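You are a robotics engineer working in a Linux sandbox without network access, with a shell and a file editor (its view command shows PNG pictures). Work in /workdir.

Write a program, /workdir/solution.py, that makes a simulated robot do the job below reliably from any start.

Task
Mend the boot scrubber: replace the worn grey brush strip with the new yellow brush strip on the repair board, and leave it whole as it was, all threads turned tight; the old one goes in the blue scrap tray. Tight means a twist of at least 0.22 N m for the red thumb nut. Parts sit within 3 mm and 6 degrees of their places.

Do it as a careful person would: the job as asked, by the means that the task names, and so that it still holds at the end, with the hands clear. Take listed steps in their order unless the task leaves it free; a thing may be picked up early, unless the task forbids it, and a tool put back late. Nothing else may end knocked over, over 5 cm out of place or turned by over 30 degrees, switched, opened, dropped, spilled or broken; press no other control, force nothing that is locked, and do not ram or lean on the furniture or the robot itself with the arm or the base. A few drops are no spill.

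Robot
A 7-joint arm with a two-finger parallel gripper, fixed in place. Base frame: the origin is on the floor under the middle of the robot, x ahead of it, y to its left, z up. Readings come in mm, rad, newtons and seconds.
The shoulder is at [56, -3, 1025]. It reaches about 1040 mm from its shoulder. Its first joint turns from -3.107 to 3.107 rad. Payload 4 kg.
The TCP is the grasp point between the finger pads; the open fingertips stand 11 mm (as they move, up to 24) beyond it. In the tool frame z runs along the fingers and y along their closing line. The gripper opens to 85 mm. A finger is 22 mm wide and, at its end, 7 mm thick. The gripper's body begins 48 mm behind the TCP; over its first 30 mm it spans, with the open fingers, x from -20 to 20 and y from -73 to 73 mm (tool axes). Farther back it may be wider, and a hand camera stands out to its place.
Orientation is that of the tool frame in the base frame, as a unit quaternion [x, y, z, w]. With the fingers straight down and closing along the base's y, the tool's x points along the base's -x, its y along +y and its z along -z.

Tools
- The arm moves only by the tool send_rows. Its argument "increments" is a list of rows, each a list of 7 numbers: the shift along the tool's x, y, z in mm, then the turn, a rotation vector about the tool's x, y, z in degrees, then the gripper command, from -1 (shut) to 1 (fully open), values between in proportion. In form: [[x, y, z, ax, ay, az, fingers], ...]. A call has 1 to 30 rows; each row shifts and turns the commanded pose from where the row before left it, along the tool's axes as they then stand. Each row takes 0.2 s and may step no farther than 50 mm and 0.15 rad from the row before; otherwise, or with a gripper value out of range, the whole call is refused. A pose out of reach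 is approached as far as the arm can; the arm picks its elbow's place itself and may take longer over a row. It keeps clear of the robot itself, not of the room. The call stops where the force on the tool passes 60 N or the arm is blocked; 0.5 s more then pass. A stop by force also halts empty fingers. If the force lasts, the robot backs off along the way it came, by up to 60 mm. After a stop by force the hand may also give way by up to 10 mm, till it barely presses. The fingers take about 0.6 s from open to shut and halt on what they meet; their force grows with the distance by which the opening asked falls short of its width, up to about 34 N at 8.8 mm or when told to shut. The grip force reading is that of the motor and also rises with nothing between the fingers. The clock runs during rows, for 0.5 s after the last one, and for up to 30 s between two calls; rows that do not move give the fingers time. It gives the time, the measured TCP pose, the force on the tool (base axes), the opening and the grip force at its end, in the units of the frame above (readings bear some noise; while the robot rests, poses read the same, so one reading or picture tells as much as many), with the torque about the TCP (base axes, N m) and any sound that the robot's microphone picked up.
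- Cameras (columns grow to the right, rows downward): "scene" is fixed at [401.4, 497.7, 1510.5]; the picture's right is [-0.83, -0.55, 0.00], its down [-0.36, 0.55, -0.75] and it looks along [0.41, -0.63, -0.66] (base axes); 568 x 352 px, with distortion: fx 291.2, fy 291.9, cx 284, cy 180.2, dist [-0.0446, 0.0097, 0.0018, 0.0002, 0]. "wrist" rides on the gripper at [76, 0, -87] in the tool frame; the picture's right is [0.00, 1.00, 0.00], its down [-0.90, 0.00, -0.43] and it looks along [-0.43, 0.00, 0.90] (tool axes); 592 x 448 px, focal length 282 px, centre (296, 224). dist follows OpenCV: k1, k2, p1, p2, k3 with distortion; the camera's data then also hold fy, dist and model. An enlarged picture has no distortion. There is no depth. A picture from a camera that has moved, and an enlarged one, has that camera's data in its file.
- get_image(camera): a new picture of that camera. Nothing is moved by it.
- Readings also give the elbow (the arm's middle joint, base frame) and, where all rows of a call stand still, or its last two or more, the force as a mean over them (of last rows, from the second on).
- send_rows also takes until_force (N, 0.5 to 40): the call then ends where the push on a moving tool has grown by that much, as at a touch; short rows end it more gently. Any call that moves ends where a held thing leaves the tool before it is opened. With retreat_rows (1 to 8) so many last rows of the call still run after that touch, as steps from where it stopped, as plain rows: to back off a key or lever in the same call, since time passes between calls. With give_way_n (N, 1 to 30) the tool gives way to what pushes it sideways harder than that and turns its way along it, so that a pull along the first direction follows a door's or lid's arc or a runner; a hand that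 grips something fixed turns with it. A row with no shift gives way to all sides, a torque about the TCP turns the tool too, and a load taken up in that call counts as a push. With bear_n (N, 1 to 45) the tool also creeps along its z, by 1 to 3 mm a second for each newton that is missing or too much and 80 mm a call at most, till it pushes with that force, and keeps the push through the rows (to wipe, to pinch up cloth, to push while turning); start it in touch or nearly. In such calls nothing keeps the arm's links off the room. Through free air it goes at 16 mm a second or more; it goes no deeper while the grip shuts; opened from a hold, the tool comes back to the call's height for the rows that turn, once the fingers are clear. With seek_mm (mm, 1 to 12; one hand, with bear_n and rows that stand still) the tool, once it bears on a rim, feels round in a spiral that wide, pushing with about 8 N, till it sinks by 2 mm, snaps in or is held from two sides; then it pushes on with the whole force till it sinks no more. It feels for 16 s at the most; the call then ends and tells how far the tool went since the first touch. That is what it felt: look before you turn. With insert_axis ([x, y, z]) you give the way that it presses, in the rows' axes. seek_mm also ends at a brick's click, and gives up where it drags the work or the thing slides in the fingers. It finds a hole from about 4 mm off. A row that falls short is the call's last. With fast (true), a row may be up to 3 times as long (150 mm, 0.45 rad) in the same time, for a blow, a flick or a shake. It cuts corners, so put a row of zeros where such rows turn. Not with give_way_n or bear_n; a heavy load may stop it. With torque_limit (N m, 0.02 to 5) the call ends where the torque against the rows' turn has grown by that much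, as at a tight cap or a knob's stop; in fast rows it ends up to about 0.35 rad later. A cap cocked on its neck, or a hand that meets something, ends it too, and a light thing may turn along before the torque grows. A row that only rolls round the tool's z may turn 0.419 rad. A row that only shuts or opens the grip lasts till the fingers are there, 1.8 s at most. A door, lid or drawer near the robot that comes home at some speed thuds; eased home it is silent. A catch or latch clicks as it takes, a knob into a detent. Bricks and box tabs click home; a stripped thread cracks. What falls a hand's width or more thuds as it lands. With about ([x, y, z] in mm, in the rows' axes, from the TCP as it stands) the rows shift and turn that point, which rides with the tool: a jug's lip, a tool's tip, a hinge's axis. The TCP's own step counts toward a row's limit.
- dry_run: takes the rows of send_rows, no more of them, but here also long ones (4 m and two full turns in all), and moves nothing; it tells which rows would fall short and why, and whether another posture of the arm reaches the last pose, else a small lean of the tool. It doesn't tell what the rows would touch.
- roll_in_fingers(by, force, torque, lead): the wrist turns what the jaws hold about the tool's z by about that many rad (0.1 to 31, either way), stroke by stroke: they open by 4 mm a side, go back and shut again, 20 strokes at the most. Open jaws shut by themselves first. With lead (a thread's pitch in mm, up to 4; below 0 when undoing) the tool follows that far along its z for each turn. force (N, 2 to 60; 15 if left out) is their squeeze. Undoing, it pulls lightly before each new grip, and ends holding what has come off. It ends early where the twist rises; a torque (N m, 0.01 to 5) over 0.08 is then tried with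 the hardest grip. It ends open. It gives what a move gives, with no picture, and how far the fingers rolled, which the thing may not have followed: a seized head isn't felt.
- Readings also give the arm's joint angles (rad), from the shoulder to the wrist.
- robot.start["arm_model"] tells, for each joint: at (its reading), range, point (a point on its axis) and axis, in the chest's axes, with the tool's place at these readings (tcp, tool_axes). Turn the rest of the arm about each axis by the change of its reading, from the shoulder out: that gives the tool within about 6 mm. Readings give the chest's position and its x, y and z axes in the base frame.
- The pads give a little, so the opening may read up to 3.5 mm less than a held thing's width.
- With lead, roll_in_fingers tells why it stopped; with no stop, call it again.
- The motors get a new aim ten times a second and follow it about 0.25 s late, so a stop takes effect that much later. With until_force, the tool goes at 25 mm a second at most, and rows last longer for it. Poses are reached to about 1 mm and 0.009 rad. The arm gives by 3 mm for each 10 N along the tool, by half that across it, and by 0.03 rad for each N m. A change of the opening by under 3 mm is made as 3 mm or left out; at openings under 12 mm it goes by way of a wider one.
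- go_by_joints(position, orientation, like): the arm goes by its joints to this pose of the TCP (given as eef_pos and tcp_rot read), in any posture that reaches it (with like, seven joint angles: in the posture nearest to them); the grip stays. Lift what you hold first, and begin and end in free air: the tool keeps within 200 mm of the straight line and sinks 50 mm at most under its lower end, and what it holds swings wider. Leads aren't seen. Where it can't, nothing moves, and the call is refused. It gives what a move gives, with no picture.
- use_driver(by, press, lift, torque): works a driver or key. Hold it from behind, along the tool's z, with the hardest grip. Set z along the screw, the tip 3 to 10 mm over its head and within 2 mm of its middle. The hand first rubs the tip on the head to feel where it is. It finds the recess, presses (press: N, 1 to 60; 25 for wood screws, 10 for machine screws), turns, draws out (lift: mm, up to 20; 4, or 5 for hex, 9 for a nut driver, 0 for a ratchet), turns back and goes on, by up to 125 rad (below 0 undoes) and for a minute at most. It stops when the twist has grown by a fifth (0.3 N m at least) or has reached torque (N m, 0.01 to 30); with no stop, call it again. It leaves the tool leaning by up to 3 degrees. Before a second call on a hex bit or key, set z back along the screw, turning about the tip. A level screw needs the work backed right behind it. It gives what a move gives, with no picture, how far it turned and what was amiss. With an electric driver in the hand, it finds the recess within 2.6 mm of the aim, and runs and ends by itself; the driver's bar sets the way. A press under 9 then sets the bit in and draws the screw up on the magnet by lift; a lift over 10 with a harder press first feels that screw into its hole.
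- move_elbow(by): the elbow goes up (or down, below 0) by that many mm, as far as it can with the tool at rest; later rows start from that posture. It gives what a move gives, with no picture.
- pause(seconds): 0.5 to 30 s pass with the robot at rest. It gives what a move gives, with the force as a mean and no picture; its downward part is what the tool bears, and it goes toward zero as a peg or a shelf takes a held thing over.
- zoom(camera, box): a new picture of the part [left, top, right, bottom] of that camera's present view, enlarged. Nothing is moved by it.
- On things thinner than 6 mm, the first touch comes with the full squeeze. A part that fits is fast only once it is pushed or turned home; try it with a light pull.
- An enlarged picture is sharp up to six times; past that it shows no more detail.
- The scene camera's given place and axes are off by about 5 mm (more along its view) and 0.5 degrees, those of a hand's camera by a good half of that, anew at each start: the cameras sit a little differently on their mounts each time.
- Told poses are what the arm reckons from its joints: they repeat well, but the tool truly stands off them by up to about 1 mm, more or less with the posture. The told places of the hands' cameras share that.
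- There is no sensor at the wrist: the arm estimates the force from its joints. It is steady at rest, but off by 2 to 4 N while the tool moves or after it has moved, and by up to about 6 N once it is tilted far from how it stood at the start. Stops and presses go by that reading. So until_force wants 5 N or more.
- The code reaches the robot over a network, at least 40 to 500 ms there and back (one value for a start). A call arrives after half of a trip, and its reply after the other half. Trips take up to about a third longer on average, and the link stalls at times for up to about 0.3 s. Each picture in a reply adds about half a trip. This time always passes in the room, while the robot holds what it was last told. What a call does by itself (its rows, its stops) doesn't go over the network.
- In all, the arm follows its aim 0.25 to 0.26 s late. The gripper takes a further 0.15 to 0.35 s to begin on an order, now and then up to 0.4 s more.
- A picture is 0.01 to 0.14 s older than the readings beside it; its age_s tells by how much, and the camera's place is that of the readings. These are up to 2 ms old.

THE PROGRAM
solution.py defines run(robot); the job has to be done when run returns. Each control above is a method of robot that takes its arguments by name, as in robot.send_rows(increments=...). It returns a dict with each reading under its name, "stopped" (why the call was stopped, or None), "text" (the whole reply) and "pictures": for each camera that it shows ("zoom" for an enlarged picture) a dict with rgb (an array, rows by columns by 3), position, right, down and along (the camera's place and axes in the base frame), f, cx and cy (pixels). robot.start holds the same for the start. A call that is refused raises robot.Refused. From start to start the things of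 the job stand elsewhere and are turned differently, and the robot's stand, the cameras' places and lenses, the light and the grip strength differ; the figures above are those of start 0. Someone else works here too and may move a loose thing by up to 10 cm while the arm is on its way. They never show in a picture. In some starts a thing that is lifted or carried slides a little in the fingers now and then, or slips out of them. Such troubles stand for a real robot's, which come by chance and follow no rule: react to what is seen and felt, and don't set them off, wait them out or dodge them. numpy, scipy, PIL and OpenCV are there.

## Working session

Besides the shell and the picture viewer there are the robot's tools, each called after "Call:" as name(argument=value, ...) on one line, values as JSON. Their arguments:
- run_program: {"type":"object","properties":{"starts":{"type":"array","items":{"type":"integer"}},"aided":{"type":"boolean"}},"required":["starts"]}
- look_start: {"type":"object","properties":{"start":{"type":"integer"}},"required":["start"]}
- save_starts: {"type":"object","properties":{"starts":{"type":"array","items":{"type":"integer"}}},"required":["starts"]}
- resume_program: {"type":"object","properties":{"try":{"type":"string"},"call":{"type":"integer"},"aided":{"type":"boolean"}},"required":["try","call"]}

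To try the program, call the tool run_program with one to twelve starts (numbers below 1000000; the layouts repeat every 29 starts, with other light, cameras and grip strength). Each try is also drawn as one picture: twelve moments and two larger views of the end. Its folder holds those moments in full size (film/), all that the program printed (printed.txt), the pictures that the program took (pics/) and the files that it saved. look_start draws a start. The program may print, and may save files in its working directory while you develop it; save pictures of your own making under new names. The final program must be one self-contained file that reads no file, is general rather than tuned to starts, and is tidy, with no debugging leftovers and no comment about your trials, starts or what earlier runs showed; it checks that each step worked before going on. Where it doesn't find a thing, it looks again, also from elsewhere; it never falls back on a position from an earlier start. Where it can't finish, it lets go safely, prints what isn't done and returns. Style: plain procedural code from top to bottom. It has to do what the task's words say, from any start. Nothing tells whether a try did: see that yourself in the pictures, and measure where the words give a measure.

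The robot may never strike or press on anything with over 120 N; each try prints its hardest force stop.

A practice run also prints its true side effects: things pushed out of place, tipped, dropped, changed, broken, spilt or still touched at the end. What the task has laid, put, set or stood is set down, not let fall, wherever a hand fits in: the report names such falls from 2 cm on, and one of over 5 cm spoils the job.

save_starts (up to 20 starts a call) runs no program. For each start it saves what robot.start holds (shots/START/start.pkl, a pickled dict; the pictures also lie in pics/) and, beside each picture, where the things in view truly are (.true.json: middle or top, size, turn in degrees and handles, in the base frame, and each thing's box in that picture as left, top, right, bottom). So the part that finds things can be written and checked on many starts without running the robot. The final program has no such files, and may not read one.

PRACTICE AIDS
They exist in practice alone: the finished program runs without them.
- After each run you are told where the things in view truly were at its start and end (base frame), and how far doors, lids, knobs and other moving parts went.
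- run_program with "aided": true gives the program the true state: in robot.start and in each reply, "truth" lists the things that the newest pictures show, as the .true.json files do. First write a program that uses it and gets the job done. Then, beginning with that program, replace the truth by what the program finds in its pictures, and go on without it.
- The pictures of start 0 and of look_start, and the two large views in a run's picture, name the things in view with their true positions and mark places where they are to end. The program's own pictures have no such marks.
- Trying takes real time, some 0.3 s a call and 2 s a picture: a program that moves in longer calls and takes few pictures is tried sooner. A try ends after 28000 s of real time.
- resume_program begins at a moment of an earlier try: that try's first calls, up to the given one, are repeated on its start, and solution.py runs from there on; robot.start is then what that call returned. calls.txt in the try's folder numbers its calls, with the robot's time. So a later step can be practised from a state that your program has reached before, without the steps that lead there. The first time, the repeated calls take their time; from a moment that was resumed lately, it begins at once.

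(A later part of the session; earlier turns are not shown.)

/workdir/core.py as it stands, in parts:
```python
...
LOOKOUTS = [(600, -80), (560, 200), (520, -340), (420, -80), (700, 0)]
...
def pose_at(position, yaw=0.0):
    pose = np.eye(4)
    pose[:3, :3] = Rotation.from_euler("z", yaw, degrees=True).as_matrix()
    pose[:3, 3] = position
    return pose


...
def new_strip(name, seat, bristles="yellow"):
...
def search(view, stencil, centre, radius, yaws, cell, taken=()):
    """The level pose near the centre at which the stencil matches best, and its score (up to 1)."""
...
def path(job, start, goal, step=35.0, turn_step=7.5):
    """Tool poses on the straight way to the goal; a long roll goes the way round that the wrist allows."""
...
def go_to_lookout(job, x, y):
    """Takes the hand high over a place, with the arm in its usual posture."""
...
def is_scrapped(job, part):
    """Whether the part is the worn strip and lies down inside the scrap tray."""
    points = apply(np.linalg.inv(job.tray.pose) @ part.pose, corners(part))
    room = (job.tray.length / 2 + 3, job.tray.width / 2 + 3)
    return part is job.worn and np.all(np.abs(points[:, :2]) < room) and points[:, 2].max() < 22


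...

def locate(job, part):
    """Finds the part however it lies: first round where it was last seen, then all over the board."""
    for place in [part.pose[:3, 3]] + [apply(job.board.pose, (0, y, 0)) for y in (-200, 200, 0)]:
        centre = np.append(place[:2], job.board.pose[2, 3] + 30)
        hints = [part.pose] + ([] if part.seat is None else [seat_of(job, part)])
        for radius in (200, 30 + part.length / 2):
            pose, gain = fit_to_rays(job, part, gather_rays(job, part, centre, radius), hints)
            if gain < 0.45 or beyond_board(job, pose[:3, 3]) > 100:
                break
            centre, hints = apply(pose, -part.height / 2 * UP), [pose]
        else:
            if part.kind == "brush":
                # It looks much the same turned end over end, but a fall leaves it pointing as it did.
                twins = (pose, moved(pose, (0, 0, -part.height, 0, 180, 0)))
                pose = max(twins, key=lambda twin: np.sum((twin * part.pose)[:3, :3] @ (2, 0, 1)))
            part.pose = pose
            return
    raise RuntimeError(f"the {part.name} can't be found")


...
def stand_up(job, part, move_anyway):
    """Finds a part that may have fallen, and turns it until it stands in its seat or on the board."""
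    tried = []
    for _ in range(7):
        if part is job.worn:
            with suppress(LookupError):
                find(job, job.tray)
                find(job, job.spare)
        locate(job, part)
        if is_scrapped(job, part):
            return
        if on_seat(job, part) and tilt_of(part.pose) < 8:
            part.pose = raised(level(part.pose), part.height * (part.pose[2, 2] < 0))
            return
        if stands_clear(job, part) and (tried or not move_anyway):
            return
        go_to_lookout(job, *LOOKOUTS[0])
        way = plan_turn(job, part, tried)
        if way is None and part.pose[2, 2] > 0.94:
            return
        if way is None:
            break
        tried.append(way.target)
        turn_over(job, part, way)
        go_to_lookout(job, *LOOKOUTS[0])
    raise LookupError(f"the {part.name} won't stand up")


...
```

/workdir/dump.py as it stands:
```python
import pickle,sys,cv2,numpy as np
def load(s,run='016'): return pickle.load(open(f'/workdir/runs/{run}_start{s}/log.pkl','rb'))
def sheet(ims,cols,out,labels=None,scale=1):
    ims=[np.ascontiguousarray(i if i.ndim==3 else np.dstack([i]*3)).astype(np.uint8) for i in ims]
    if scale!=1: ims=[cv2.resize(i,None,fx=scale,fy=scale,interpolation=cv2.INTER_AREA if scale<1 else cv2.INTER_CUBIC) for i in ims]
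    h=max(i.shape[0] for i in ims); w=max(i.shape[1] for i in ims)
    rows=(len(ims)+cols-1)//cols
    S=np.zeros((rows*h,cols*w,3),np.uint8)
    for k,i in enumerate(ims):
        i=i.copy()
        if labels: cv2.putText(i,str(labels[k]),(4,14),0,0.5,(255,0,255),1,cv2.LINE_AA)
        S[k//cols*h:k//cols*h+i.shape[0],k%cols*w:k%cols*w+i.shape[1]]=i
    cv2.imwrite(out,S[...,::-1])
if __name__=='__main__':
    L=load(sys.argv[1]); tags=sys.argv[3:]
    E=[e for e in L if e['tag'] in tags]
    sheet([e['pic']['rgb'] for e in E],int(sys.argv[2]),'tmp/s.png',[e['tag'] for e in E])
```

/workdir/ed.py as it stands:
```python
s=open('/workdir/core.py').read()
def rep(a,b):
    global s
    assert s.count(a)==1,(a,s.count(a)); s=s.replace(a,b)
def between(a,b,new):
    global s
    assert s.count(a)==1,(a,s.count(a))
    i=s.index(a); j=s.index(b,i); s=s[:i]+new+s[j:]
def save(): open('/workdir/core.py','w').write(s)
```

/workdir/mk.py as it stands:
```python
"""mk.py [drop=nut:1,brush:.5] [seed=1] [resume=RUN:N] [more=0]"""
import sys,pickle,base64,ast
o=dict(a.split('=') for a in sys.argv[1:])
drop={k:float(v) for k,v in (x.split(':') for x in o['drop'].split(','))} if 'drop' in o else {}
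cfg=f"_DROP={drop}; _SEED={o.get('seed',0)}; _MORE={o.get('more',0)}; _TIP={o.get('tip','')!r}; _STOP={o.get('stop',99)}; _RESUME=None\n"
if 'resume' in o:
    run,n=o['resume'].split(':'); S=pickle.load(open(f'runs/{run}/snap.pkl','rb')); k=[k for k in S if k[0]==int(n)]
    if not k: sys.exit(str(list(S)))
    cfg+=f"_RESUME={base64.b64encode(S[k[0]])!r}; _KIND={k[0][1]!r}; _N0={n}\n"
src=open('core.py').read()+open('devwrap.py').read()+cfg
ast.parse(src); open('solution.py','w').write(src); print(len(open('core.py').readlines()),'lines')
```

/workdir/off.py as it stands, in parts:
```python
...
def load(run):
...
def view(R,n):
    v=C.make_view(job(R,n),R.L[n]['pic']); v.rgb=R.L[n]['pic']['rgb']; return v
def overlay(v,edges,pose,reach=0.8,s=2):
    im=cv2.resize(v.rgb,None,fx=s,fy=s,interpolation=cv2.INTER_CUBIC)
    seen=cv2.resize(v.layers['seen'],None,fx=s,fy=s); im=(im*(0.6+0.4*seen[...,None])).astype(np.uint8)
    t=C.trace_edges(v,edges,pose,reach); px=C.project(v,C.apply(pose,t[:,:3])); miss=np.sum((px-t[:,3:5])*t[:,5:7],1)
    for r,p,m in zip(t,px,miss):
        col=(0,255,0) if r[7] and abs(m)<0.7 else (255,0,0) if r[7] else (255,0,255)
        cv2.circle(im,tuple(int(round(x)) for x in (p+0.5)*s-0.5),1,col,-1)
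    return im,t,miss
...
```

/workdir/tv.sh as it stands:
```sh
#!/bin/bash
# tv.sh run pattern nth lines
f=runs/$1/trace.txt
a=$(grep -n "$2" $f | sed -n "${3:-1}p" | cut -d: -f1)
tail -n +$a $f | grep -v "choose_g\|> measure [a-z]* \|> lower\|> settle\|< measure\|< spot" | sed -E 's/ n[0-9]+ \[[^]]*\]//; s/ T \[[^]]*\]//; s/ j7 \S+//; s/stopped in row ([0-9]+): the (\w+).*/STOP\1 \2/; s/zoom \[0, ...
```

```bash
cd /workdir; ./tv.sh 039_start141 "> put_in_seat" 1 110 | cut -c1-200
```

```text
 > put_in_seat new strip
 > sight_frame new strip
 #293 t564 <572.8 108.6 916.4|-3.1 -19.9 6.2> F [-1.4, 1.8, 1.2] o 36.8 g 37.5
 DROP new strip <571.8 109.9 903.8|-0.9 0.4 5.9>
 #294 t565 <572.9 108.6 916.5|-3.2 -20.0 6.2> F [-1.4, 1.8, 2.3] o 70.8 g 0.0 heard: thud
 #295 t566 <572.8 108.6 916.4|-3.2 -19.9 6.1> F [-1.4, 1.8, 2.4] o 78.9 g 0.1
 #296 t568 <559.6 104.6 953.7|-3.2 -19.9 6.3> F [-1.1, -0.3, 2.3] o 78.9 g 0.1
 > stand_up new strip False
 > locate new strip
 #297 t569 <560.0 104.3 968.6|-3.2 -19.9 6.3> F [-0.8, 1.5, 3.3] o 78.9 g 0.1
 #298 t570 <521.4 110.1 1003.7|-0.0 -20.3 0.1> F [-1.1, 0.9, 2.8] o 78.9 g 0.0
 #299 zoom [17, 0, 574, 422]
 #300 t572 <522.1 229.1 1005.0|0.0 -19.7 -0.2> F [-2.3, -0.1, 1.9] o 78.9 g 0.0
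 #301 zoom [36, 0, 592, 421]
 #302 t575 <469.2 110.4 1003.7|-0.3 -45.2 0.4> F [-0.4, 1.8, 5.3] o 78.9 g 0.0
 #303 zoom [39, 35, 553, 423]
 #304 t579 <520.9 -60.8 1003.6|-0.3 -19.9 0.2> F [-2.0, -0.1, 1.9] o 78.9 g 0.1
 #305 zoom [0, 0, 557, 421]
 #306 t582 <682.7 110.3 1004.0|-0.3 -0.1 -0.3> F [-1.1, -0.6, 1.1] o 78.9 g 0.0
 #307 zoom [42, 63, 548, 446] fit_to_rays -> (<572.2 118.3 779.1|1.6 -0.3 1.0>,0.89)
 #308 t588 <520.7 117.3 1004.5|0.0 -19.9 0.0> F [-1.6, 0.8, 1.6] o 78.9 g 0.0
 #309 zoom [110, 49, 478, 327]
 #310 t591 <523.4 229.5 1003.9|0.0 -19.9 -0.1> F [-1.3, 1.0, 2.7] o 78.9 g 0.1
 #311 zoom [202, 51, 571, 330]
 #312 t593 <469.1 119.0 1004.3|-0.1 -45.2 0.3> F [-1.6, 1.8, 3.8] o 78.9 g 0.1
 #313 zoom [126, 104, 467, 362]
 #314 t597 <521.4 -52.4 1003.9|-0.1 -20.0 0.0> F [-1.1, 2.5, 1.3] o 78.9 g 0.1
 #315 zoom [0, 50, 368, 328]
 #316 t600 <682.9 118.8 1003.3|-0.5 0.1 -0.3> F [-0.3, 0.6, 0.8] o 78.9 g 0.1
 #317 zoom [126, 118, 464, 374] fit_to_rays -> (<573.0 118.1 778.7|1.7 0.6 -0.6>,0.89)
 LOCATED new strip <573.0 118.1 778.7|1.7 0.6 -0.6> c [573. 118.1 779.7] tilt 1 z 759.4 799.5 | truth [572.0, 119.0, 778.0] 0 [759.0, 798.0] cpu 10
 #318 t608 <600.0 -81.2 1099.4|0.0 -19.7 0.5> F [-0.9, 1.8, 2.6] o 78.9 g 0.1
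 #319 t609 <600.3 -80.8 1099.1|0.2 -19.6 0.4> F [-0.9, 1.8, 2.6] o 78.9 g 0.1 out of reach, approached as far as the arm can: row 1
 #320 t611 <600.5 -80.1 1100.0|0.1 -20.1 0.2> F [-1.4, 0.1, 2.6] o 78.9 g 0.1 J [-0.2, 0.3, -0.1, 1.4, -0.0, 1.1, 0.2]
 > plan_turn new strip
 cpu 21
 < plan_turn way w36 tool <473.1 115.2 786.3|1.7 0.6 -0.6> lean 1 -> <601.1 83.9 777.2|-0.2 0.0 0.0> lean 0
 > turn_over new strip way w36 tool <473.1 115.2 786.3|1.7 0.6 -0.6> lean 1 -> <601.1 83.9 777.2|-0.2 0.0 0.0> lean 0
 #322 t634 <600.5 -80.2 1099.9|0.1 -20.1 0.2> F [-1.4, 0.1, 2.6] o 48.7 g 0.0
 #323 t636 <473.0 115.5 916.5|1.6 0.8 -1.0> F [-0.3, 0.1, 2.1] o 48.7 g 0.1
 #324 t640 <474.0 116.6 846.1|1.6 0.7 -0.4> F [-1.8, -0.8, 1.1] o 48.7 g 0.0 < lower -0.15
 #325 t643 <474.1 115.5 806.6|2.1 0.2 -0.3> F [-1.3, -0.3, 2.3] o 48.7 g 0.0 < lower 0.34
 #326 t644 <473.8 115.5 806.2|1.4 0.3 -0.3> F [-0.9, -1.7, 1.7] o 48.7 g 0.1
 #327 t646 <472.2 114.9 786.1|1.9 0.4 -0.8> F [-0.1, 0.9, 1.3] o 48.7 g 0.0 < lower -0.16
 #328 t647 <473.8 115.8 786.7|1.9 0.9 -0.6> F [-0.8, 0.8, 1.3] o 48.7 g 0.1
 #329 t648 <473.2 114.5 785.5|1.9 0.9 -0.6> F [-1.9, 0.2, 0.6] o 48.7 g 0.2
 #330 t649 <473.7 115.5 786.4|1.4 0.4 -0.8> F [-1.0, 0.3, 0.6] o 48.7 g 0.2
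 #331 t651 <472.9 115.9 786.3|1.4 0.5 -0.8> F [-1.3, -0.3, 0.0] o 36.0 g 38.2
 #332 t654 <472.1 114.8 917.5|1.4 0.6 -0.8> F [0.3, -0.6, -0.1] o 36.0 g 38.1
 #333 t656 <501.9 84.3 916.8|-0.0 -0.3 0.3> F [-1.2, 0.7, 1.0] o 36.0 g 37.3
 #334 t661 <501.1 84.5 797.0|-0.0 0.1 -0.2> F [-0.7, -0.1, 0.0] o 36.0 g 37.9 < lower 1.17
 #335 t663 <500.5 84.5 786.6|-0.5 0.2 0.3> F [-0.6, 0.8, 1.5] o 36.0 g 37.5 STOP4 force
 #336 t664 <500.1 84.6 786.4|-0.5 0.0 0.1> F [-2.0, 0.4, 1.2] o 36.0 g 37.4 STOP2 force < lower 12.57
 #337 t665 <501.2 84.2 786.6|-0.5 0.0 0.1> F [-2.2, -0.1, 0.4] o 48.1 g 0.1
 #338 t668 <500.6 84.3 836.5|-0.5 0.0 0.1> F [-1.0, -0.2, 0.6] o 48.1 g 0.0
 #339 t669 <500.7 84.7 917.1|-0.5 0.0 0.1> F [-1.2, 0.1, 1.4] o 48.1 g 0.0
 #340 t672 <599.6 -79.3 1100.1|0.1 -20.1 -0.1> F [-1.0, 1.5, 2.2] o 48.1 g 0.1
 #341 t673 <599.6 -79.0 1100.3|0.1 -20.1 -0.1> F [-0.9, 1.6, 2.2] o 48.1 g 0.1 out of reach, approached as far as the arm can: row 1
 #342 t674 <600.2 -80.5 1100.3|0.1 -20.1 -0.1> F [-1.2, 1.5, 3.2] o 48.1 g 0.0 J [-0.2, 0.3, -0.1, 1.4, -0.0, 1.1, 0.2]
 > locate new strip
 #343 t676 <550.4 84.5 1005.0|-0.2 -20.0 0.3> F [-1.1, 0.1, 2.4] o 48.4 g 0.0
 #344 zoom [18, 0, 574, 420]
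 #345 t679 <550.3 229.6 1003.5|-0.2 -19.7 0.0> F [-0.2, 2.0, 1.7] o 48.1 g 0.0
 #346 zoom [32, 0, 592, 424]
 #347 t682 <468.9 83.0 1004.6|0.1 -45.0 -0.1> F [-0.8, 2.4, 3.6] o 48.1 g 0.1
 #348 zoom [45, 19, 544, 396]
 #349 t686 <549.2 -86.1 1004.5|-0.4 -19.9 0.1> F [-1.2, 0.9, 2.1] o 48.1 g 0.1
 #350 zoom [0, 0, 555, 420]
 #351 t689 <710.3 84.1 1004.2|0.0 -0.1 -0.2> F [-1.0, -0.9, 1.0] o 48.1 g 0.0
 #352 zoom [41, 63, 547, 446] fit_to_rays -> (<600.7 82.9 779.3|179.2 0.5 -0.3>,0.85)
 #353 t696 <551.3 82.8 1004.1|-0.1 -19.9 0.1> F [-1.2, 0.5, 2.5] o 48.4 g 0.1
 #354 zoom [111, 50, 479, 329]
 #355 t698 <550.5 229.8 1003.3|0.0 -20.2 -0.2> F [-2.0, 0.8, 2.8] o 48.1 g 0.1
 #356 zoom [223, 50, 592, 330]
 #357 t701 <468.7 83.0 1004.4|-0.1 -44.7 0.1> F [-1.7, 2.5, 4.0] o 48.1 g 0.1
 #358 zoom [129, 85, 461, 337]
 #359 t705 <550.3 -87.9 1003.5|-0.2 -20.1 0.3> F [-2.2, 1.7, 2.2] o 48.1 g 0.0 J [2.0, -0.5, 1.9, 1.8, 0.6, 0.9, -0.3]
 #360 zoom [0, 50, 368, 329]
 #361 t708 <711.6 83.3 1004.6|-0.3 -0.2 -0.2> F [-1.1, -0.6, 0.6] o 48.1 g 0.1 J [3.1, -1.0, 2.2, 0.5, 0.8, 1.8, -0.3]
 #362 zoom [126, 120, 464, 375] fit_to_rays -> (<602.0 82.8 777.0|-0.6 0.1 0.3>,0.90)
 LOCATED new strip <602.0 82.8 777.0|-0.6 0.1 0.3> c [602. 82.8 778. ] tilt 0 z 758.8 797.1 | truth [601.0, 84.0, 778.0] 0 [759.0, 798.0] cpu 9
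 > pick_up new strip
 > reach_for new strip
 #363 t714 <711.7 82.8 1004.9|-0.5 -0.3 -0.2> F [-1.1, -0.7, 0.6] o 42.0 g 0.0 J [3.1, -1.0, 2.2, 0.5, 0.8, 1.8, -0.3]
 #364 t717 <601.5 82.3 917.5|-0.7 -19.8 0.2> F [-1.2, 0.9, 2.2] o 42.0 g 0.0 J [2.7, -0.7, 2.2, 1.8, 0.9, 0.8, -0.9]
 #365 pic fit (<603.0 82.3 780.8|-0.5 0.0 0.0>,0.99) truth [601.0, 84.0, 778.0] 0.0 0 [759.0, 798.0]
 #366 t718 <603.1 82.8 917.5|-0.1 -20.1 0.1> F [-1.1, 0.9, 2.9] o 42.0 g 0.2 J [2.7, -0.7, 2.2, 1.8, 0.9, 0.8, -0.9]
 #367 t723 <602.2 82.8 834.2|-0.5 -19.9 -0.5> F [-1.0, -0.6, 2.6] o 42.0 g 0.0 J [2.8, -0.8, 2.3, 1.8, 1.2, 0.7, -1.1] < lower -0.59
 #368 pic fit (<602.8 82.3 781.4|-0.6 -0.3 0.0>,0.98) truth [601.0, 84.0, 778.0] 0.0 0 [759.0, 798.0]
 #369 t724 <603.3 82.3 834.4|-0.5 -19.9 -0.5> F [-1.0, -0.4, 3.4] o 42.0 g 0.1 J [2.8, -0.8, 2.3, 1.8, 1.2, 0.7, -1.1]
 #370 t727 <602.6 82.0 793.3|-0.6 -20.1 0.1> F [-1.4, 0.7, 1.8] o 42.0 g 0.1 J [2.8, -0.8, 2.4, 1.9, 1.3, 0.6, -1.3] < lower -0.06
 #371 pic fit (<603.2 82.3 781.0|-0.6 -0.4 0.0>,0.97) truth [601.0, 84.0, 778.0] 0.0 0 [759.0, 798.0]
 #372 t729 <603.3 82.3 793.9|-0.7 -19.8 0.2> F [-0.7, 1.2, 2.1] o 36.0 g 37.7 J [2.8, -0.8, 2.4, 1.9, 1.3, 0.6, -1.2]
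 #373 t732 <602.6 81.2 916.5|-0.8 -19.8 0.4> F [-1.5, 1.0, 1.3] o 36.0 g 37.4 J [2.7, -0.7, 2.2, 1.8, 0.9, 0.8, -0.9]
 > put_in_seat new strip
 > sight_frame new strip
 #374 t733 <602.0 81.3 924.6|-0.7 -19.7 0.2> F [-1.7, 0.2, 1.0] o 36.0 g 37.6 J [2.7, -0.7, 2.2, 1.8, 0.9, 0.8, -0.9]
 #375 t737 <623.2 -91.1 923.6|-89.9 -19.5 0.2> F [-2.5, -0.3, -1.4] o 36.0 g 37.4 J [2.8, -0.8, 2.5, 1.3, 0.8, 1.3, -2.0]
 > measure_frame 
 #376 pic fit (<649.2 -92.5 759.2|-0.3 0.0 0.0>,0.80)
 #377 t738 <622.1 -92.1 916.8|-90.6 -19.4 -0.1> F [-1.7, -0.2, 0.1] o 36.0 g 37.4 J [2.8, -0.8, 2.5, 1.3, 0.8, 1.3, -2.0]
 > slide_in_strip <622.2 -92.3 785.2|89.7 0.0 0.0>
 > line_up <622.2 -92.3 785.2|89.7 0.0 0.0> 37.00
 #378 t742 <622.4 -92.9 842.2|-90.1 -19.4 -0.1> F [-0.9, -0.9, 0.9] o 36.0 g 38.1 J [2.8, -0.9, 2.4, 1.4, 0.9, 1.2, -2.1] < lower 0.09
 #379 pic fit (<622.1 -93.5 829.7|-90.3 0.0 -0.1>,0.94) truth [621.0, -92.0, 827.0] -90.0 1 [806.0, 847.0]
 #380 t744 <622.1 -91.8 834.5|-90.1 -19.4 -0.1> F [-1.4, -1.2, -0.3] o 36.0 g 37.7 J [2.8, -0.9, 2.4, 1.4, 1.0, 1.2, -2.1] < lower -0.24
 < line_up <622.5 -91.7 797.7|-90.3 -19.4 -180.0>
 #381 t746 <622.6 -91.7 823.5|-90.9 -19.5 0.4> F [-2.1, -0.6, -0.6] o 36.0 g 37.7 J [2.8, -0.9, 2.5, 1.4, 1.0, 1.2, -2.2] < lower 0.76
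 #382 pic fit (<622.2 -91.8 810.7|-90.8 -0.1 0.4>,0.94) truth [621.0, -90.0, 808.0] -90.0 0 [788.0, 828.0]
```

```bash
cd /workdir; ./tv.sh 039_start141 "> slide_in_strip" 1 75 | sed -E 's/ J \[[^]]*\]//; s/ o 3[0-9.]+ g [0-9.]+//' | cut -c1-190; grep "mount\|calibrate" runs/039_start141/trace.txt
```

```text
 > slide_in_strip <622.2 -92.3 785.2|89.7 0.0 0.0>
 > line_up <622.2 -92.3 785.2|89.7 0.0 0.0> 37.00
 #378 t742 <622.4 -92.9 842.2|-90.1 -19.4 -0.1> F [-0.9, -0.9, 0.9] < lower 0.09
 #379 pic fit (<622.1 -93.5 829.7|-90.3 0.0 -0.1>,0.94) truth [621.0, -92.0, 827.0] -90.0 1 [806.0, 847.0]
 #380 t744 <622.1 -91.8 834.5|-90.1 -19.4 -0.1> F [-1.4, -1.2, -0.3] < lower -0.24
 < line_up <622.5 -91.7 797.7|-90.3 -19.4 -180.0>
 #381 t746 <622.6 -91.7 823.5|-90.9 -19.5 0.4> F [-2.1, -0.6, -0.6] < lower 0.76
 #382 pic fit (<622.2 -91.8 810.7|-90.8 -0.1 0.4>,0.94) truth [621.0, -90.0, 808.0] -90.0 0 [788.0, 828.0]
 > line_up <622.2 -92.3 785.2|89.7 0.0 0.0> 8.00
 #383 t747 <623.2 -92.2 812.9|-90.3 -19.4 -0.1> F [-1.6, 0.9, -0.4] < lower -0.08
 #384 pic fit (<623.2 -92.1 799.9|-90.3 0.0 -0.1>,0.94) truth [622.0, -90.0, 797.0] -90.0 1 [777.0, 817.0]
 #385 t749 <622.4 -91.9 806.7|-90.2 -19.5 -0.1> F [0.7, 1.4, 2.3] < lower 0.52
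 < line_up <622.2 -92.4 798.2|-90.3 -19.4 -180.0>
 #386 t751 <623.1 -92.1 802.3|-90.4 -19.5 0.5> F [-0.8, -0.5, 1.2] STOP4 force
 #387 t752 <623.3 -92.1 802.4|-90.4 -19.5 0.4> F [-1.1, -0.8, 1.1] STOP3 force < lower 8.22
 #388 pic fit (<623.0 -92.2 789.6|-90.4 -0.2 0.4>,0.93) truth [622.0, -90.0, 786.0] -90.0 0 [767.0, 806.0]
 > sits_right new strip
 #389 pic fit (<623.0 -92.2 789.7|-90.3 -0.2 0.4>,0.92) truth [622.0, -90.0, 786.0] -90.0 0 [767.0, 806.0]
 < sits_right False
 > sight_frame new strip
 #390 t756 <623.1 -91.7 916.3|-90.4 -19.5 0.3> F [-1.9, 0.2, -0.8]
 #391 t757 <622.8 -92.8 917.1|-90.4 -19.5 0.3> F [-2.0, 0.4, -0.6]
 > measure_frame 
 #392 pic fit (<649.3 -92.6 759.2|-0.3 0.0 0.0>,0.82)
 #393 t758 <623.3 -91.7 917.7|-90.2 -19.1 -0.2> F [-2.1, 0.3, -0.4]
 > slide_in_strip <622.3 -92.5 785.2|89.7 0.0 0.0>
 > line_up <622.3 -92.5 785.2|89.7 0.0 0.0> 37.00
 #394 t762 <622.7 -93.5 841.9|-90.2 -19.3 -0.2> F [-2.5, -1.3, -0.5] < lower -0.11
 #395 pic fit (<622.6 -93.4 829.0|-90.4 0.0 -0.2>,0.94) truth [622.0, -92.0, 826.0] -90.0 1 [806.0, 846.0]
 #396 t764 <622.5 -92.0 834.8|-90.4 -19.4 0.2> F [-1.1, -1.0, 0.6] < lower -0.31
 #397 t765 <622.7 -92.0 835.1|-90.4 -19.4 0.2> F [-1.1, -1.0, 0.6]
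 #398 t766 <622.7 -92.7 836.0|-90.3 -19.3 -0.4> F [-1.9, -0.8, 0.2]
 #399 t767 <622.5 -92.5 835.6|-90.1 -19.3 -0.2> F [-1.5, -0.7, 0.1]
 < line_up <622.4 -92.5 798.1|-90.3 -19.3 -180.0>
 #400 t769 <621.9 -92.1 821.9|-90.3 -19.4 0.1> F [-1.7, 1.6, 1.3] < lower -1.21
 #401 pic fit (<621.7 -92.1 809.0|-90.3 -0.3 0.1>,0.94) truth [621.0, -91.0, 806.0] -90.0 0 [787.0, 826.0]
 > line_up <622.3 -92.5 785.2|89.7 0.0 0.0> 8.00
 #402 t771 <622.4 -92.1 813.9|-90.3 -19.1 0.3> F [-2.4, 2.7, 0.8] < lower 0.78
 #403 pic fit (<622.2 -92.0 801.0|-90.3 0.1 0.3>,0.94) truth [621.0, -91.0, 798.0] -90.0 0 [778.0, 818.0]
 #404 t772 <623.0 -92.2 805.7|-90.2 -18.9 -0.1> F [-1.4, 2.4, 0.9] < lower -0.39
 #405 t774 <623.0 -92.2 805.7|-90.2 -18.9 -0.1> F [-1.3, 2.3, 0.8]
 #406 t775 <622.7 -92.1 805.6|-90.2 -19.2 0.4> F [-0.8, 2.3, -0.5]
 #407 t776 <622.7 -92.2 805.6|-90.2 -19.2 0.4> F [-0.8, 2.3, -0.4]
 < line_up <622.6 -92.5 798.1|-90.2 -19.2 -180.0>
 #408 t777 <623.1 -92.3 802.3|-90.3 -19.0 0.1> F [-2.2, 0.8, 2.2] STOP4 force
 #409 t778 <623.1 -92.3 802.2|-90.4 -19.1 0.4> F [-2.6, 0.3, 1.6] STOP3 force < lower 8.11
 #410 pic fit (<622.9 -92.1 789.3|-90.4 -0.2 0.4>,0.94) truth [622.0, -91.0, 786.0] -90.0 0 [767.0, 806.0]
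 > sits_right new strip
 #411 pic fit (<622.9 -92.1 789.4|-90.4 -0.2 0.4>,0.94) truth [622.0, -91.0, 786.0] -90.0 0 [767.0, 806.0]
 < sits_right False
 > sight_frame new strip
 #412 t782 <624.1 -92.3 917.3|-90.5 -19.0 0.3> F [-1.6, -0.2, -0.1]
 #413 t783 <622.3 -93.6 917.5|-90.2 -18.8 -0.0> F [-2.5, -1.3, -0.2]
 > measure_frame 
 #414 pic fit (<649.1 -92.7 759.2|-0.4 0.0 0.0>,0.81)
 #415 t785 <621.7 -92.4 917.3|-89.7 -18.8 -0.1> F [-1.5, -0.4, -0.1]
 > slide_in_strip <621.3 -92.5 785.2|90.0 0.0 0.0>
 > line_up <621.3 -92.5 785.2|90.0 0.0 0.0> 37.00
 #416 t789 <621.8 -92.9 841.1|-89.8 -19.0 0.3> F [-2.4, -2.0, -0.6] < lower -0.99
 #417 pic fit (<621.6 -92.9 828.1|-89.8 -0.1 0.3>,0.94) truth [621.0, -91.0, 825.0] -90.0 0 [806.0, 845.0]
 #418 t791 <621.5 -92.9 835.5|-90.1 -18.9 0.0> F [-2.0, -0.4, 0.3] < lower 0.23
 < line_up <621.6 -92.6 798.3|-89.9 -18.9 -180.0>
 #419 t792 <621.4 -92.2 823.3|-89.6 -18.9 -0.1> F [-2.3, -0.4, -0.5] < lower 0.03
 #420 pic fit (<621.1 -92.2 810.4|-89.7 -0.1 -0.1>,0.94) truth [620.0, -90.0, 808.0] -89.0 0 [788.0, 827.0]
 > line_up <621.3 -92.5 785.2|90.0 0.0 0.0> 8.00
 #421 t794 <621.8 -92.1 813.3|-90.1 -19.0 -0.1> F [-2.6, -0.1, -0.3] < lower 0.21
 #422 pic fit (<621.6 -92.3 800.2|-90.2 -0.1 -0.1>,0.94) truth [621.0, -91.0, 797.0] -90.0 0 [778.0, 817.0]
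 #423 t796 <622.2 -92.3 806.8|-90.0 -18.4 0.2> F [0.6, 1.6, 1.3] < lower 0.49
 #424 t797 <622.3 -92.3 806.6|-90.1 -18.7 0.2> F [2.0, 0.9, 0.2]
 #425 t798 <622.2 -92.3 806.6|-90.1 -18.7 0.4> F [1.7, 1.1, 1.8]
 #426 t799 <622.3 -92.3 806.6|-90.1 -18.7 0.4> F [1.8, 1.1, 1.8]
 < line_up <621.5 -92.3 798.3|-89.8 -18.9 -180.0>
 #427 t801 <623.0 -92.5 802.0|-90.2 -19.0 0.3> F [-0.8, -0.6, 1.7] STOP4 force
 #428 t802 <623.0 -92.5 802.0|-90.1 -19.0 0.3> F [-1.2, -1.7, 2.1] STOP3 force < lower 7.69

  > calibrate 
  < calibrate True
  mount [2.32, 0.4, 0.02, -0.08, -0.2, -0.09] <649.8 -91.2 759.2|-0.1 0.0 0.0>
```

```bash
cd /workdir; cat > tmp/a.py <<'EOF'
import sys; sys.path.insert(0,'/workdir')
from off import *
R=load('039_start141'); v=view(R,389); s=C.new_strip('n',None)
pose=C.pose_at((623.0,-92.2,789.7),-90.3)
im,t,miss=overlay(v,s.edges,pose)
cv2.imwrite('tmp/s.png',im[...,::-1])
print(R.L[389]['pic']['f'],R.L[389]['pic']['cx'],R.L[389]['pic']['cy'],R.white)
EOF
python3 tmp/a.py
for d in runs/03[1-9]_*; do [ -f $d/trace.txt ] || continue; echo -n "$(basename $d | cut -c10-):"; grep -A4 "> sits_right new" $d/trace.txt | grep "< measure" | tail -1 | sed -E 's/.* (\S+)\|.*/\1/' | tr '\n' ' '; grep -h "mount \[" $d/trace.txt | tail -1 | sed -E 's/.* (\S+)\|.*/(\1)/' | tr '\n' ' '; done; echo
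```

```text
282.1 296.0 224.0 [190. 192. 186.]
100:786.2 (759.7) 101:785.1 (758.5) 102:785.9 (758.9) 103:786.8 (759.9) 104:786.5 (759.4) 105:(759.5) 106:787.1 (760.2) 107:786.5 (759.7) 108:786.1 (759.9) 109:785.8 (759.3) 110:786.0 (759.8) 111:786.6 (759.5) 101:785.2 (758.7) 105:785.8 (759.1) 17:787.0 (760.6) 23:785.8 (759.7) 112:786.5 (759.4) 113:786.1 (759.6) 114:785.9 (759.2) 115:785.7 (759.0) 116:785.9 (759.1) 117:786.2 (759.7) 118:787.0 (760.3) 119:786.3 (759.2) 120:786.2 (759.7) 121:786.1 (759.4) 122:786.5 (759.6) 123:786.7 (760.1) 124:(759.5) 125:786.3 (759.8) 126:(759.8) 127:787.0 (760.3) 128:786.2 (759.2) 129:(759.1) 124:(759.1) 126:786.1 (759.3) 128:786.0 (759.1) 129:786.3 (759.2) 130:786.5 (759.0) 131:786.0 (759.2) 132:785.8 (758.9) 133:785.9 (760.0) 134:(761.1) 135:785.7 (759.0) 136:786.2 (759.3) 137:786.5 (758.9) 138:785.6 (758.8) 139:786.3 (759.2) 140:785.4 (758.8) 141:789.3 (759.2) 142:786.5 (760.1) 143:785.3 (759.0) 
```

View /workdir/tmp/s.png

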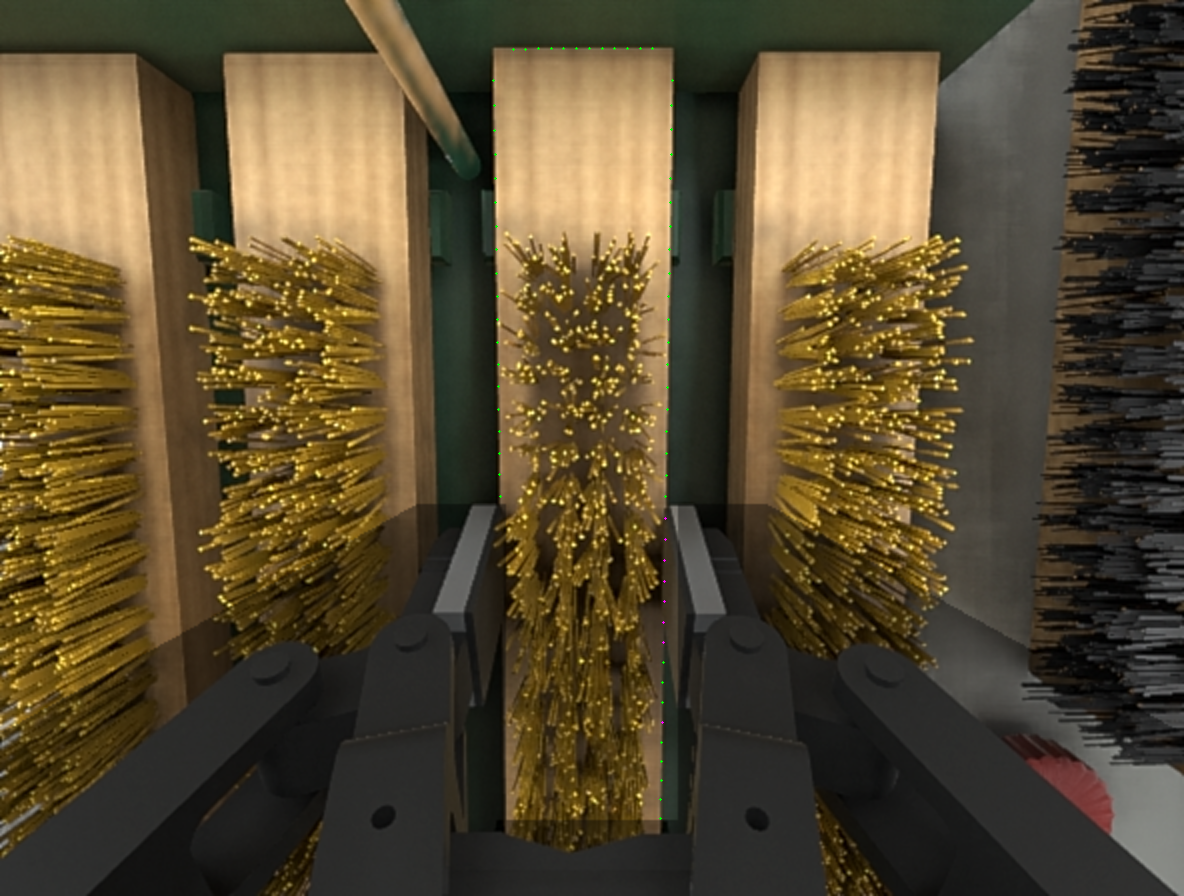

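```bash
cd /workdir; grep -A1 "< measure <\|< spot <" runs/039_start141/trace.txt | grep -v "^--" | tr -s ' ' | paste - - | sed -E 's/< (measure|spot)//' | awk 'NR<=22 || (NR>44 && NR<72)' | cut -c1-150; grep -n "> calibrate" -A8 runs/039_start141/trace.txt | cut -c1-200
```

```text
  <650.5 -185.4 873.8|0.0 -0.1 -0.9>	 truth [650.0, -185.0, 865.0] -90.0 0 [857.0, 874.0]
  <650.3 -185.0 874.2|-0.0 -0.0 0.0>	 truth [650.0, -185.0, 865.0] -90.0 0 [857.0, 874.0]
  <650.2 -184.5 874.6|-0.0 0.3 -0.3>	 truth [650.0, -185.0, 865.0] -90.0 0 [857.0, 874.0]
  <647.6 -185.6 874.2|0.0 -0.1 -0.0>	 truth [650.0, -185.0, 865.0] -90.0 0 [857.0, 874.0]
  <651.5 -186.2 874.2|-0.0 0.3 -0.0>	 truth [650.0, -185.0, 865.0] -90.0 0 [857.0, 874.0]
  <650.4 -184.4 874.3|-0.0 0.0 -0.2>	 truth [650.0, -185.0, 865.0] -90.0 0 [857.0, 874.0]
  <651.1 5.8 872.5|-0.0 -0.3 0.7>	 truth [650.0, 5.0, 865.0] -90.0 0 [857.0, 874.0]
  <650.7 5.2 873.8|-0.0 0.1 -0.1>	 truth [650.0, 5.0, 865.0] -90.0 0 [857.0, 874.0]
  <650.5 5.6 874.2|-0.0 0.4 -0.4>	 truth [650.0, 5.0, 865.0] -90.0 0 [857.0, 874.0]
  <648.3 4.7 874.2|0.0 -0.1 -0.1>	 truth [650.0, 5.0, 865.0] -90.0 0 [857.0, 874.0]
  <651.6 3.8 874.0|-0.0 0.4 -0.1>	 truth [650.0, 5.0, 865.0] -90.0 0 [857.0, 874.0]
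  <650.6 5.6 874.4|0.0 -0.0 -0.5>	 truth [650.0, 5.0, 865.0] -90.0 0 [857.0, 874.0]
  <624.7 186.4 789.6|-0.2 0.0 0.0>	 truth [625.0, 188.0, 774.0] -90.0 0 [759.0, 789.0]
  <572.8 108.8 778.1|-0.9 0.0 0.0>	 truth [573.0, 110.0, 778.0] -1.0 0 [759.0, 798.0]
  <649.6 -186.4 874.8|0.0 -0.0 -0.0>	 truth [650.0, -185.0, 865.0] -90.0 0 [857.0, 874.0]
  <649.5 -186.1 874.7|-0.0 0.0 -0.1>	 truth [650.0, -185.0, 865.0] -90.0 0 [857.0, 874.0]
  <649.3 -186.1 874.2|-0.0 0.4 -0.0>	 truth [650.0, -185.0, 865.0] -90.0 0 [857.0, 874.0]
  <649.7 -185.5 874.1|-0.0 -0.0 0.2>	 truth [650.0, -185.0, 865.0] -90.0 0 [857.0, 874.0]
  <649.4 -185.5 874.8|0.0 0.1 0.0>	 truth [650.0, -185.0, 866.0] 150.0 0 [858.0, 875.0]
  <649.7 -185.3 875.2|-0.0 -0.1 0.2>	 truth [650.0, -185.0, 867.0] 30.0 0 [858.0, 875.0]
  <649.7 -185.4 876.2|0.0 0.2 0.0>	 truth [650.0, -185.0, 867.0] -91.0 0 [859.0, 876.0]
  <649.6 -185.3 876.7|0.0 0.0 0.0>	 truth [650.0, -185.0, 868.0] 149.0 0 [860.0, 877.0]
  <610.1 -334.9 855.8|0.3 0.0 0.3>	 truth [611.0, -323.0, 819.0] 91.0 0 [783.0, 856.0]
  <649.5 4.1 857.4|179.7 -0.0 0.0>	 truth [650.0, -5.0, 821.0] -90.0 0 [785.0, 857.0]
  <649.7 4.1 857.2|179.7 0.0 -0.0>	 truth [650.0, -5.0, 821.0] -90.0 0 [785.0, 857.0]
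  <649.7 4.0 857.3|179.8 -0.0 -0.0>	 truth [650.0, -5.0, 821.0] -90.0 0 [785.0, 857.0]
  <485.7 -155.0 855.9|-90.2 0.0 -0.1>	 truth [497.0, -153.0, 819.0] 0.0 0 [782.0, 855.0]
  <622.0 -89.7 786.3|89.8 1.1 -0.0>	 truth [623.0, -89.0, 785.0] -90.0 0 [767.0, 804.0]
  <622.6 -90.0 786.4|89.8 0.1 0.0>	 truth [623.0, -89.0, 785.0] -90.0 0 [767.0, 804.0]
  <622.6 -90.2 785.9|89.8 0.0 -0.0>	 truth [623.0, -89.0, 785.0] -90.0 0 [767.0, 804.0]
  <624.6 186.8 789.6|-0.3 0.0 0.0>	 truth [625.0, 188.0, 774.0] -90.0 0 [759.0, 789.0]
  <572.9 109.4 778.0|-0.9 0.0 0.0>	 truth [573.0, 110.0, 778.0] -1.0 0 [759.0, 798.0]
  <622.6 -90.3 786.3|89.6 0.9 0.0>	 truth [623.0, -90.0, 785.0] -90.0 0 [767.0, 804.0]
  <622.7 -90.9 786.3|89.6 0.2 -0.0>	 truth [623.0, -90.0, 785.0] -90.0 0 [767.0, 804.0]
  <622.8 -91.0 786.0|89.6 -0.1 -0.0>	 truth [623.0, -90.0, 785.0] -90.0 0 [767.0, 804.0]
  <625.4 186.9 788.5|-0.2 0.0 0.0>	 truth [625.0, 188.0, 774.0] -90.0 0 [759.0, 789.0]
  <624.6 187.3 804.0|179.8 1.1 -0.1>	 truth [624.0, 189.0, 806.0] 0.0 0 [787.0, 825.0]
  <624.4 186.9 789.8|-0.2 0.0 0.0>	 truth [625.0, 188.0, 774.0] -90.0 0 [759.0, 789.0]
  <625.1 186.7 781.1|179.3 0.3 -0.0>	 truth [625.0, 188.0, 781.0] 0.0 0 [763.0, 800.0]
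  <573.0 109.2 778.1|-0.9 -0.1 -0.0>	 truth [573.0, 110.0, 778.0] -1.0 0 [759.0, 798.0]
  <573.0 109.1 778.1|-0.9 0.2 -0.0>	 truth [573.0, 110.0, 778.0] -1.0 0 [759.0, 798.0]
  <573.1 109.2 778.1|-0.9 0.3 0.0>	 truth [573.0, 110.0, 778.0] -1.0 0 [759.0, 798.0]
  <603.0 82.3 780.8|-0.5 0.0 0.0>	 truth [601.0, 84.0, 778.0] 0.0 0 [759.0, 798.0]
  <602.8 82.3 781.4|-0.6 -0.3 0.0>	 truth [601.0, 84.0, 778.0] 0.0 0 [759.0, 798.0]
  <603.2 82.3 781.0|-0.6 -0.4 0.0>	 truth [601.0, 84.0, 778.0] 0.0 0 [759.0, 798.0]
  <622.1 -93.5 829.7|-90.3 0.0 -0.1>	 truth [621.0, -92.0, 827.0] -90.0 1 [806.0, 847.0]
  <622.2 -91.8 810.7|-90.8 -0.1 0.4>	 truth [621.0, -90.0, 808.0] -90.0 0 [788.0, 828.0]
  <623.2 -92.1 799.9|-90.3 0.0 -0.1>	 truth [622.0, -90.0, 797.0] -90.0 1 [777.0, 817.0]
  <623.0 -92.2 789.6|-90.4 -0.2 0.4>	 truth [622.0, -90.0, 786.0] -90.0 0 [767.0, 806.0]
10:  > calibrate 
11-    #5 t12 n4 [-19.8, -24.8, 56.2, -0.1, -0.0, 0.1] <600.3 -54.9 1040.4|-0.1 -20.0 0.0> F [-1.1, 1.6, 2.8] T [-0.16, -0.08, -0.05] o 85.3 g 0.1 j7 0.11
12-    > measure right thumb nut <650.1 -184.9 870.7|-0.2 0.0 0.0>
13-      #6 zoom [378, 151, 479, 227]
14-      search -> (<650.6 -187.4 870.7|0.0 0.0 0.0>,0.94)
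15-      fit_edges -> (<650.5 -185.4 873.8|0.0 -0.1 -0.9>,1.00)
16-    < measure <650.5 -185.4 873.8|0.0 -0.1 -0.9>
17-       truth [650.0, -185.0, 865.0] -90.0 0 [857.0, 874.0]
18-    #7 t15 n6 [1.7, 130.3, -3.0, -0.1, -0.0, 0.1] <600.5 -185.8 1043.6|-0.1 -20.0 0.1> F [-1.7, 1.4, 1.8] T [-0.07, -0.21, -0.15] o 85.3 g 0.0 j7 0.43
```

```bash
cd /workdir; for d in runs/03[123]_* runs/039*; do [ -f $d/trace.txt ] || continue; python3 - $d <<'EOF'
import sys,re
d=sys.argv[1]; step='stock'; out=[]; state=None
for l in open(d+'/trace.txt'):
    m=re.match(r'\s*> (handle (\w+ \w+)|stand_up)',l)
    if m: step=m[2] or 'SU'
    if re.match(r'\s*#\d+ t',l):
        j=re.search(r' J (\[.*?\])',l); f=0
        if j: J=eval(j[1]); f=(J[1]<-0.05 and abs(J[0])>1.5)+2*(abs(J[4])>2)
        if f!=state: out.append(f'{step}:{f}'); state=f
print(d[5:],' '.join(out)[:200])
EOF
done
```

```text
031_start100 stock:0
031_start101 stock:0 SU:1 SU:0 SU:1 SU:0 SU:1
031_start102 stock:0
031_start103 stock:0
031_start104 stock:0
031_start105 stock:0
031_start106 stock:0
031_start107 stock:0
031_start108 stock:0
031_start109 stock:0
031_start110 stock:0
031_start111 stock:0
032_start101 stock:0
032_start105 stock:0
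032_start17 stock:0
032_start23 stock:0
033_start112 stock:0
033_start113 stock:0
033_start114 stock:0
033_start115 stock:0
033_start116 stock:0
033_start117 stock:0 SU:1 SU:0 SU:1 left side:0 left side:1 SU:0 SU:1 SU:0 SU:1 SU:0 SU:1 SU:0
033_start118 stock:0
033_start119 stock:0
033_start120 stock:0
033_start121 stock:0
033_start122 stock:0
033_start123 stock:0
039_start138 stock:0
039_start139 stock:0 SU:1 SU:0
039_start140 stock:0 SU:1 SU:0 SU:1 SU:0 SU:1 SU:0 SU:1 SU:0 SU:1 SU:0
039_start141 stock:0 SU:1 SU:0 SU:1 SU:0 SU:1 SU:0 SU:1 SU:0 SU:1 SU:0 SU:1 SU:0 SU:1 SU:0 SU:1 SU:0 SU:1 SU:0 SU:1 SU:0 SU:1 SU:0 SU:1 SU:0 SU:1 SU:0 SU:1 SU:0 SU:1 SU:0 SU:1 SU:0 SU:1 SU:0 SU:1 SU:0 SU:1 SU:0 SU
039_start142 stock:0 SU:1 SU:0 SU:1 SU:0
039_start143 stock:0
```

```bash
cd /workdir; cat > tmp/e.py <<'EOF'
import sys; sys.path.insert(0,'/workdir')
from ed import *
rep('''        locate(job, part)
        if is_scrapped(job, part):''','''        locate(job, part)
        go_to_lookout(job, *LOOKOUTS[0])  # the hand's told place is steady only within one posture of the arm
        if is_scrapped(job, part):''')
rep('''            return
        go_to_lookout(job, *LOOKOUTS[0])
        way = plan_turn''','''            return
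        way = plan_turn''')
save()
EOF
python3 tmp/e.py; python3 mk.py drop=strip:1.0 stop=6 seed=7
```

```text
1579 lines
```

Call:
run_program(starts=[141], aided=true)

```text
start 141: the program ran to its end; ended at 810 s after 409 calls; force stops 0; side effects: none; picture: runs/040_start141/film.png
truly, at the start (base frame, mm): yellow brush strip middle [569.0, -90.0, 786.0], turned -90.0 degrees; yellow brush strip middle [573.0, 110.0, 778.0], turned -1.0 degrees; yellow brush strip middle [677.0, -90.0, 786.0], turned -90.0 degrees; yellow brush strip middle [731.0, -90.0, 786.0], turned -90.0 degrees; black side brush middle [650.0, -5.0, 821.0], turned -90.0 degrees; black side brush middle [650.0, -175.0, 821.0], turned 90.0 degrees; red thumb nut middle [650.0, 5.0, 865.0], turned -90.0 degrees; red thumb nut middle [650.0, -185.0, 865.0], turned -90.0 degrees; worn grey brush strip middle [623.0, -90.0, 785.0], turned -90.0 degrees; scrap tray top [625.0, 188.0, 763.0], turned -90.0 degrees; repair board middle [625.0, -90.0, 754.0], turned -90.0 degrees; boot scrubber frame middle [650.0, -90.0, 813.0], turned -90.0 degrees
truly, at the end (base frame, mm): yellow brush strip middle [568.0, -90.0, 786.0], turned -90.0 degrees; yellow brush strip middle [622.0, -90.0, 786.0], turned -90.0 degrees; yellow brush strip middle [677.0, -90.0, 786.0], turned -90.0 degrees; yellow brush strip middle [731.0, -90.0, 786.0], turned -90.0 degrees; black side brush middle [495.0, -134.0, 795.0], turned 0.0 degrees; black side brush middle [611.0, -325.0, 795.0], turned 90.0 degrees; red thumb nut middle [511.0, 35.0, 767.0], turned 167.0 degrees; red thumb nut middle [621.0, -270.0, 767.0], turned 14.0 degrees; worn grey brush strip middle [626.0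, 188.0, 781.0], turned 0.0 degrees; scrap tray top [625.0, 188.0, 763.0], turned -90.0 degrees; boot scrubber frame middle [650.0, -90.0, 813.0], turned -90.0 degrees; repair board middle [625.0, -90.0, 754.0], turned -90.0 degrees; blue scrap tray middle [625.0, 188.0, 774.0], turned -90.0 degrees
test drop worn strip <622.1 -70.4 912.6|96.1 -1.3 0.5>
Trying again: the worn strip was dropped.
test drop new strip <622.1 -86.1 916.6|-87.9 0.4 -0.1>
Trying again: the new strip was dropped.
Stopped: test end. Not done: put back the side brushes; screw on and tighten the thumb nuts; check the scrubber.
calls 409 time 810.3
```

```bash
cd /workdir; awk 'length>120{print FILENAME":"FNR": "$0}' core.py; python3 - <<'EOF'
import ast,re,collections
src=open('/workdir/core.py').read(); t=ast.parse(src)
names=collections.Counter(n.id for n in ast.walk(t) if isinstance(n,ast.Name) and isinstance(n.ctx,ast.Load))
for n in t.body:
    if isinstance(n,ast.FunctionDef) and not names[n.name]: print('unused def',n.name)
    if isinstance(n,ast.Assign):
        for x in ast.walk(n.targets[0]):
            if isinstance(x,ast.Name) and not names[x.id]: print('unused const',x.id)
    if isinstance(n,(ast.Import,ast.ImportFrom)):
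        for a in n.names:
            if not names[a.asname or a.name]: print('unused import',a.name)
for f in [n for n in t.body if isinstance(n,ast.FunctionDef)]:
    loads={n.id for n in ast.walk(f) if isinstance(n,ast.Name) and isinstance(n.ctx,ast.Load)}
    for a in f.args.args:
        if a.arg not in loads: print('unused arg',f.name,a.arg)
    for n in ast.walk(f):
        if isinstance(n,ast.Name) and isinstance(n.ctx,ast.Store) and n.id not in loads and n.id!='_': print('unused var',f.name,n.id)
EOF
grep -n '"dark"\|"board"\|"black"' core.py | wc -l
```

```text
core.py:199:         stencil=[("dark", (-2.2, 2.2), (-2.2, 2.2), 2), ("dark", (-7, 7), (-7, 7), -1), ("red", (-11, 11), (-11, 11), 2)]
core.py:221:         turns=[0, 180], pinches=pinches_along(96, [(0, -9, 0, 36), (0, -9, 90, 18), (12, -9, 90, 18), (-12, -9, 90, 18)])
core.py:239:     walls = [straight_edge("g-r", (-104, side * y, WALL_TOP), (104, side * y, WALL_TOP), (0, side * out, 0), 30, out > 0)
core.py:703:         job.frame.pose = pose_at(np.append(apply(brush.pose, np.linalg.inv(brush.seat)[:3, 3])[:2], job.frame.pose[2, 3]),
core.py:723:     blobs = [(ray_through(view, centre), 2 * np.sqrt(area / np.pi)) for (_, _, w, h, area), centre in zip(stats, centres)
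core.py:728:         sizes = [size / view.f * drop * (ray @ view.camera[:3, 2]) for ray, size in ((first, first_size), (second, second_size))]
core.py:748:                    new_side_brush("left side brush", pose_at((0, STUD_Y, BRUSH_TOP), 180), pose_at((-165, -45, 0), -90))]
unused arg put_aside part
15
```

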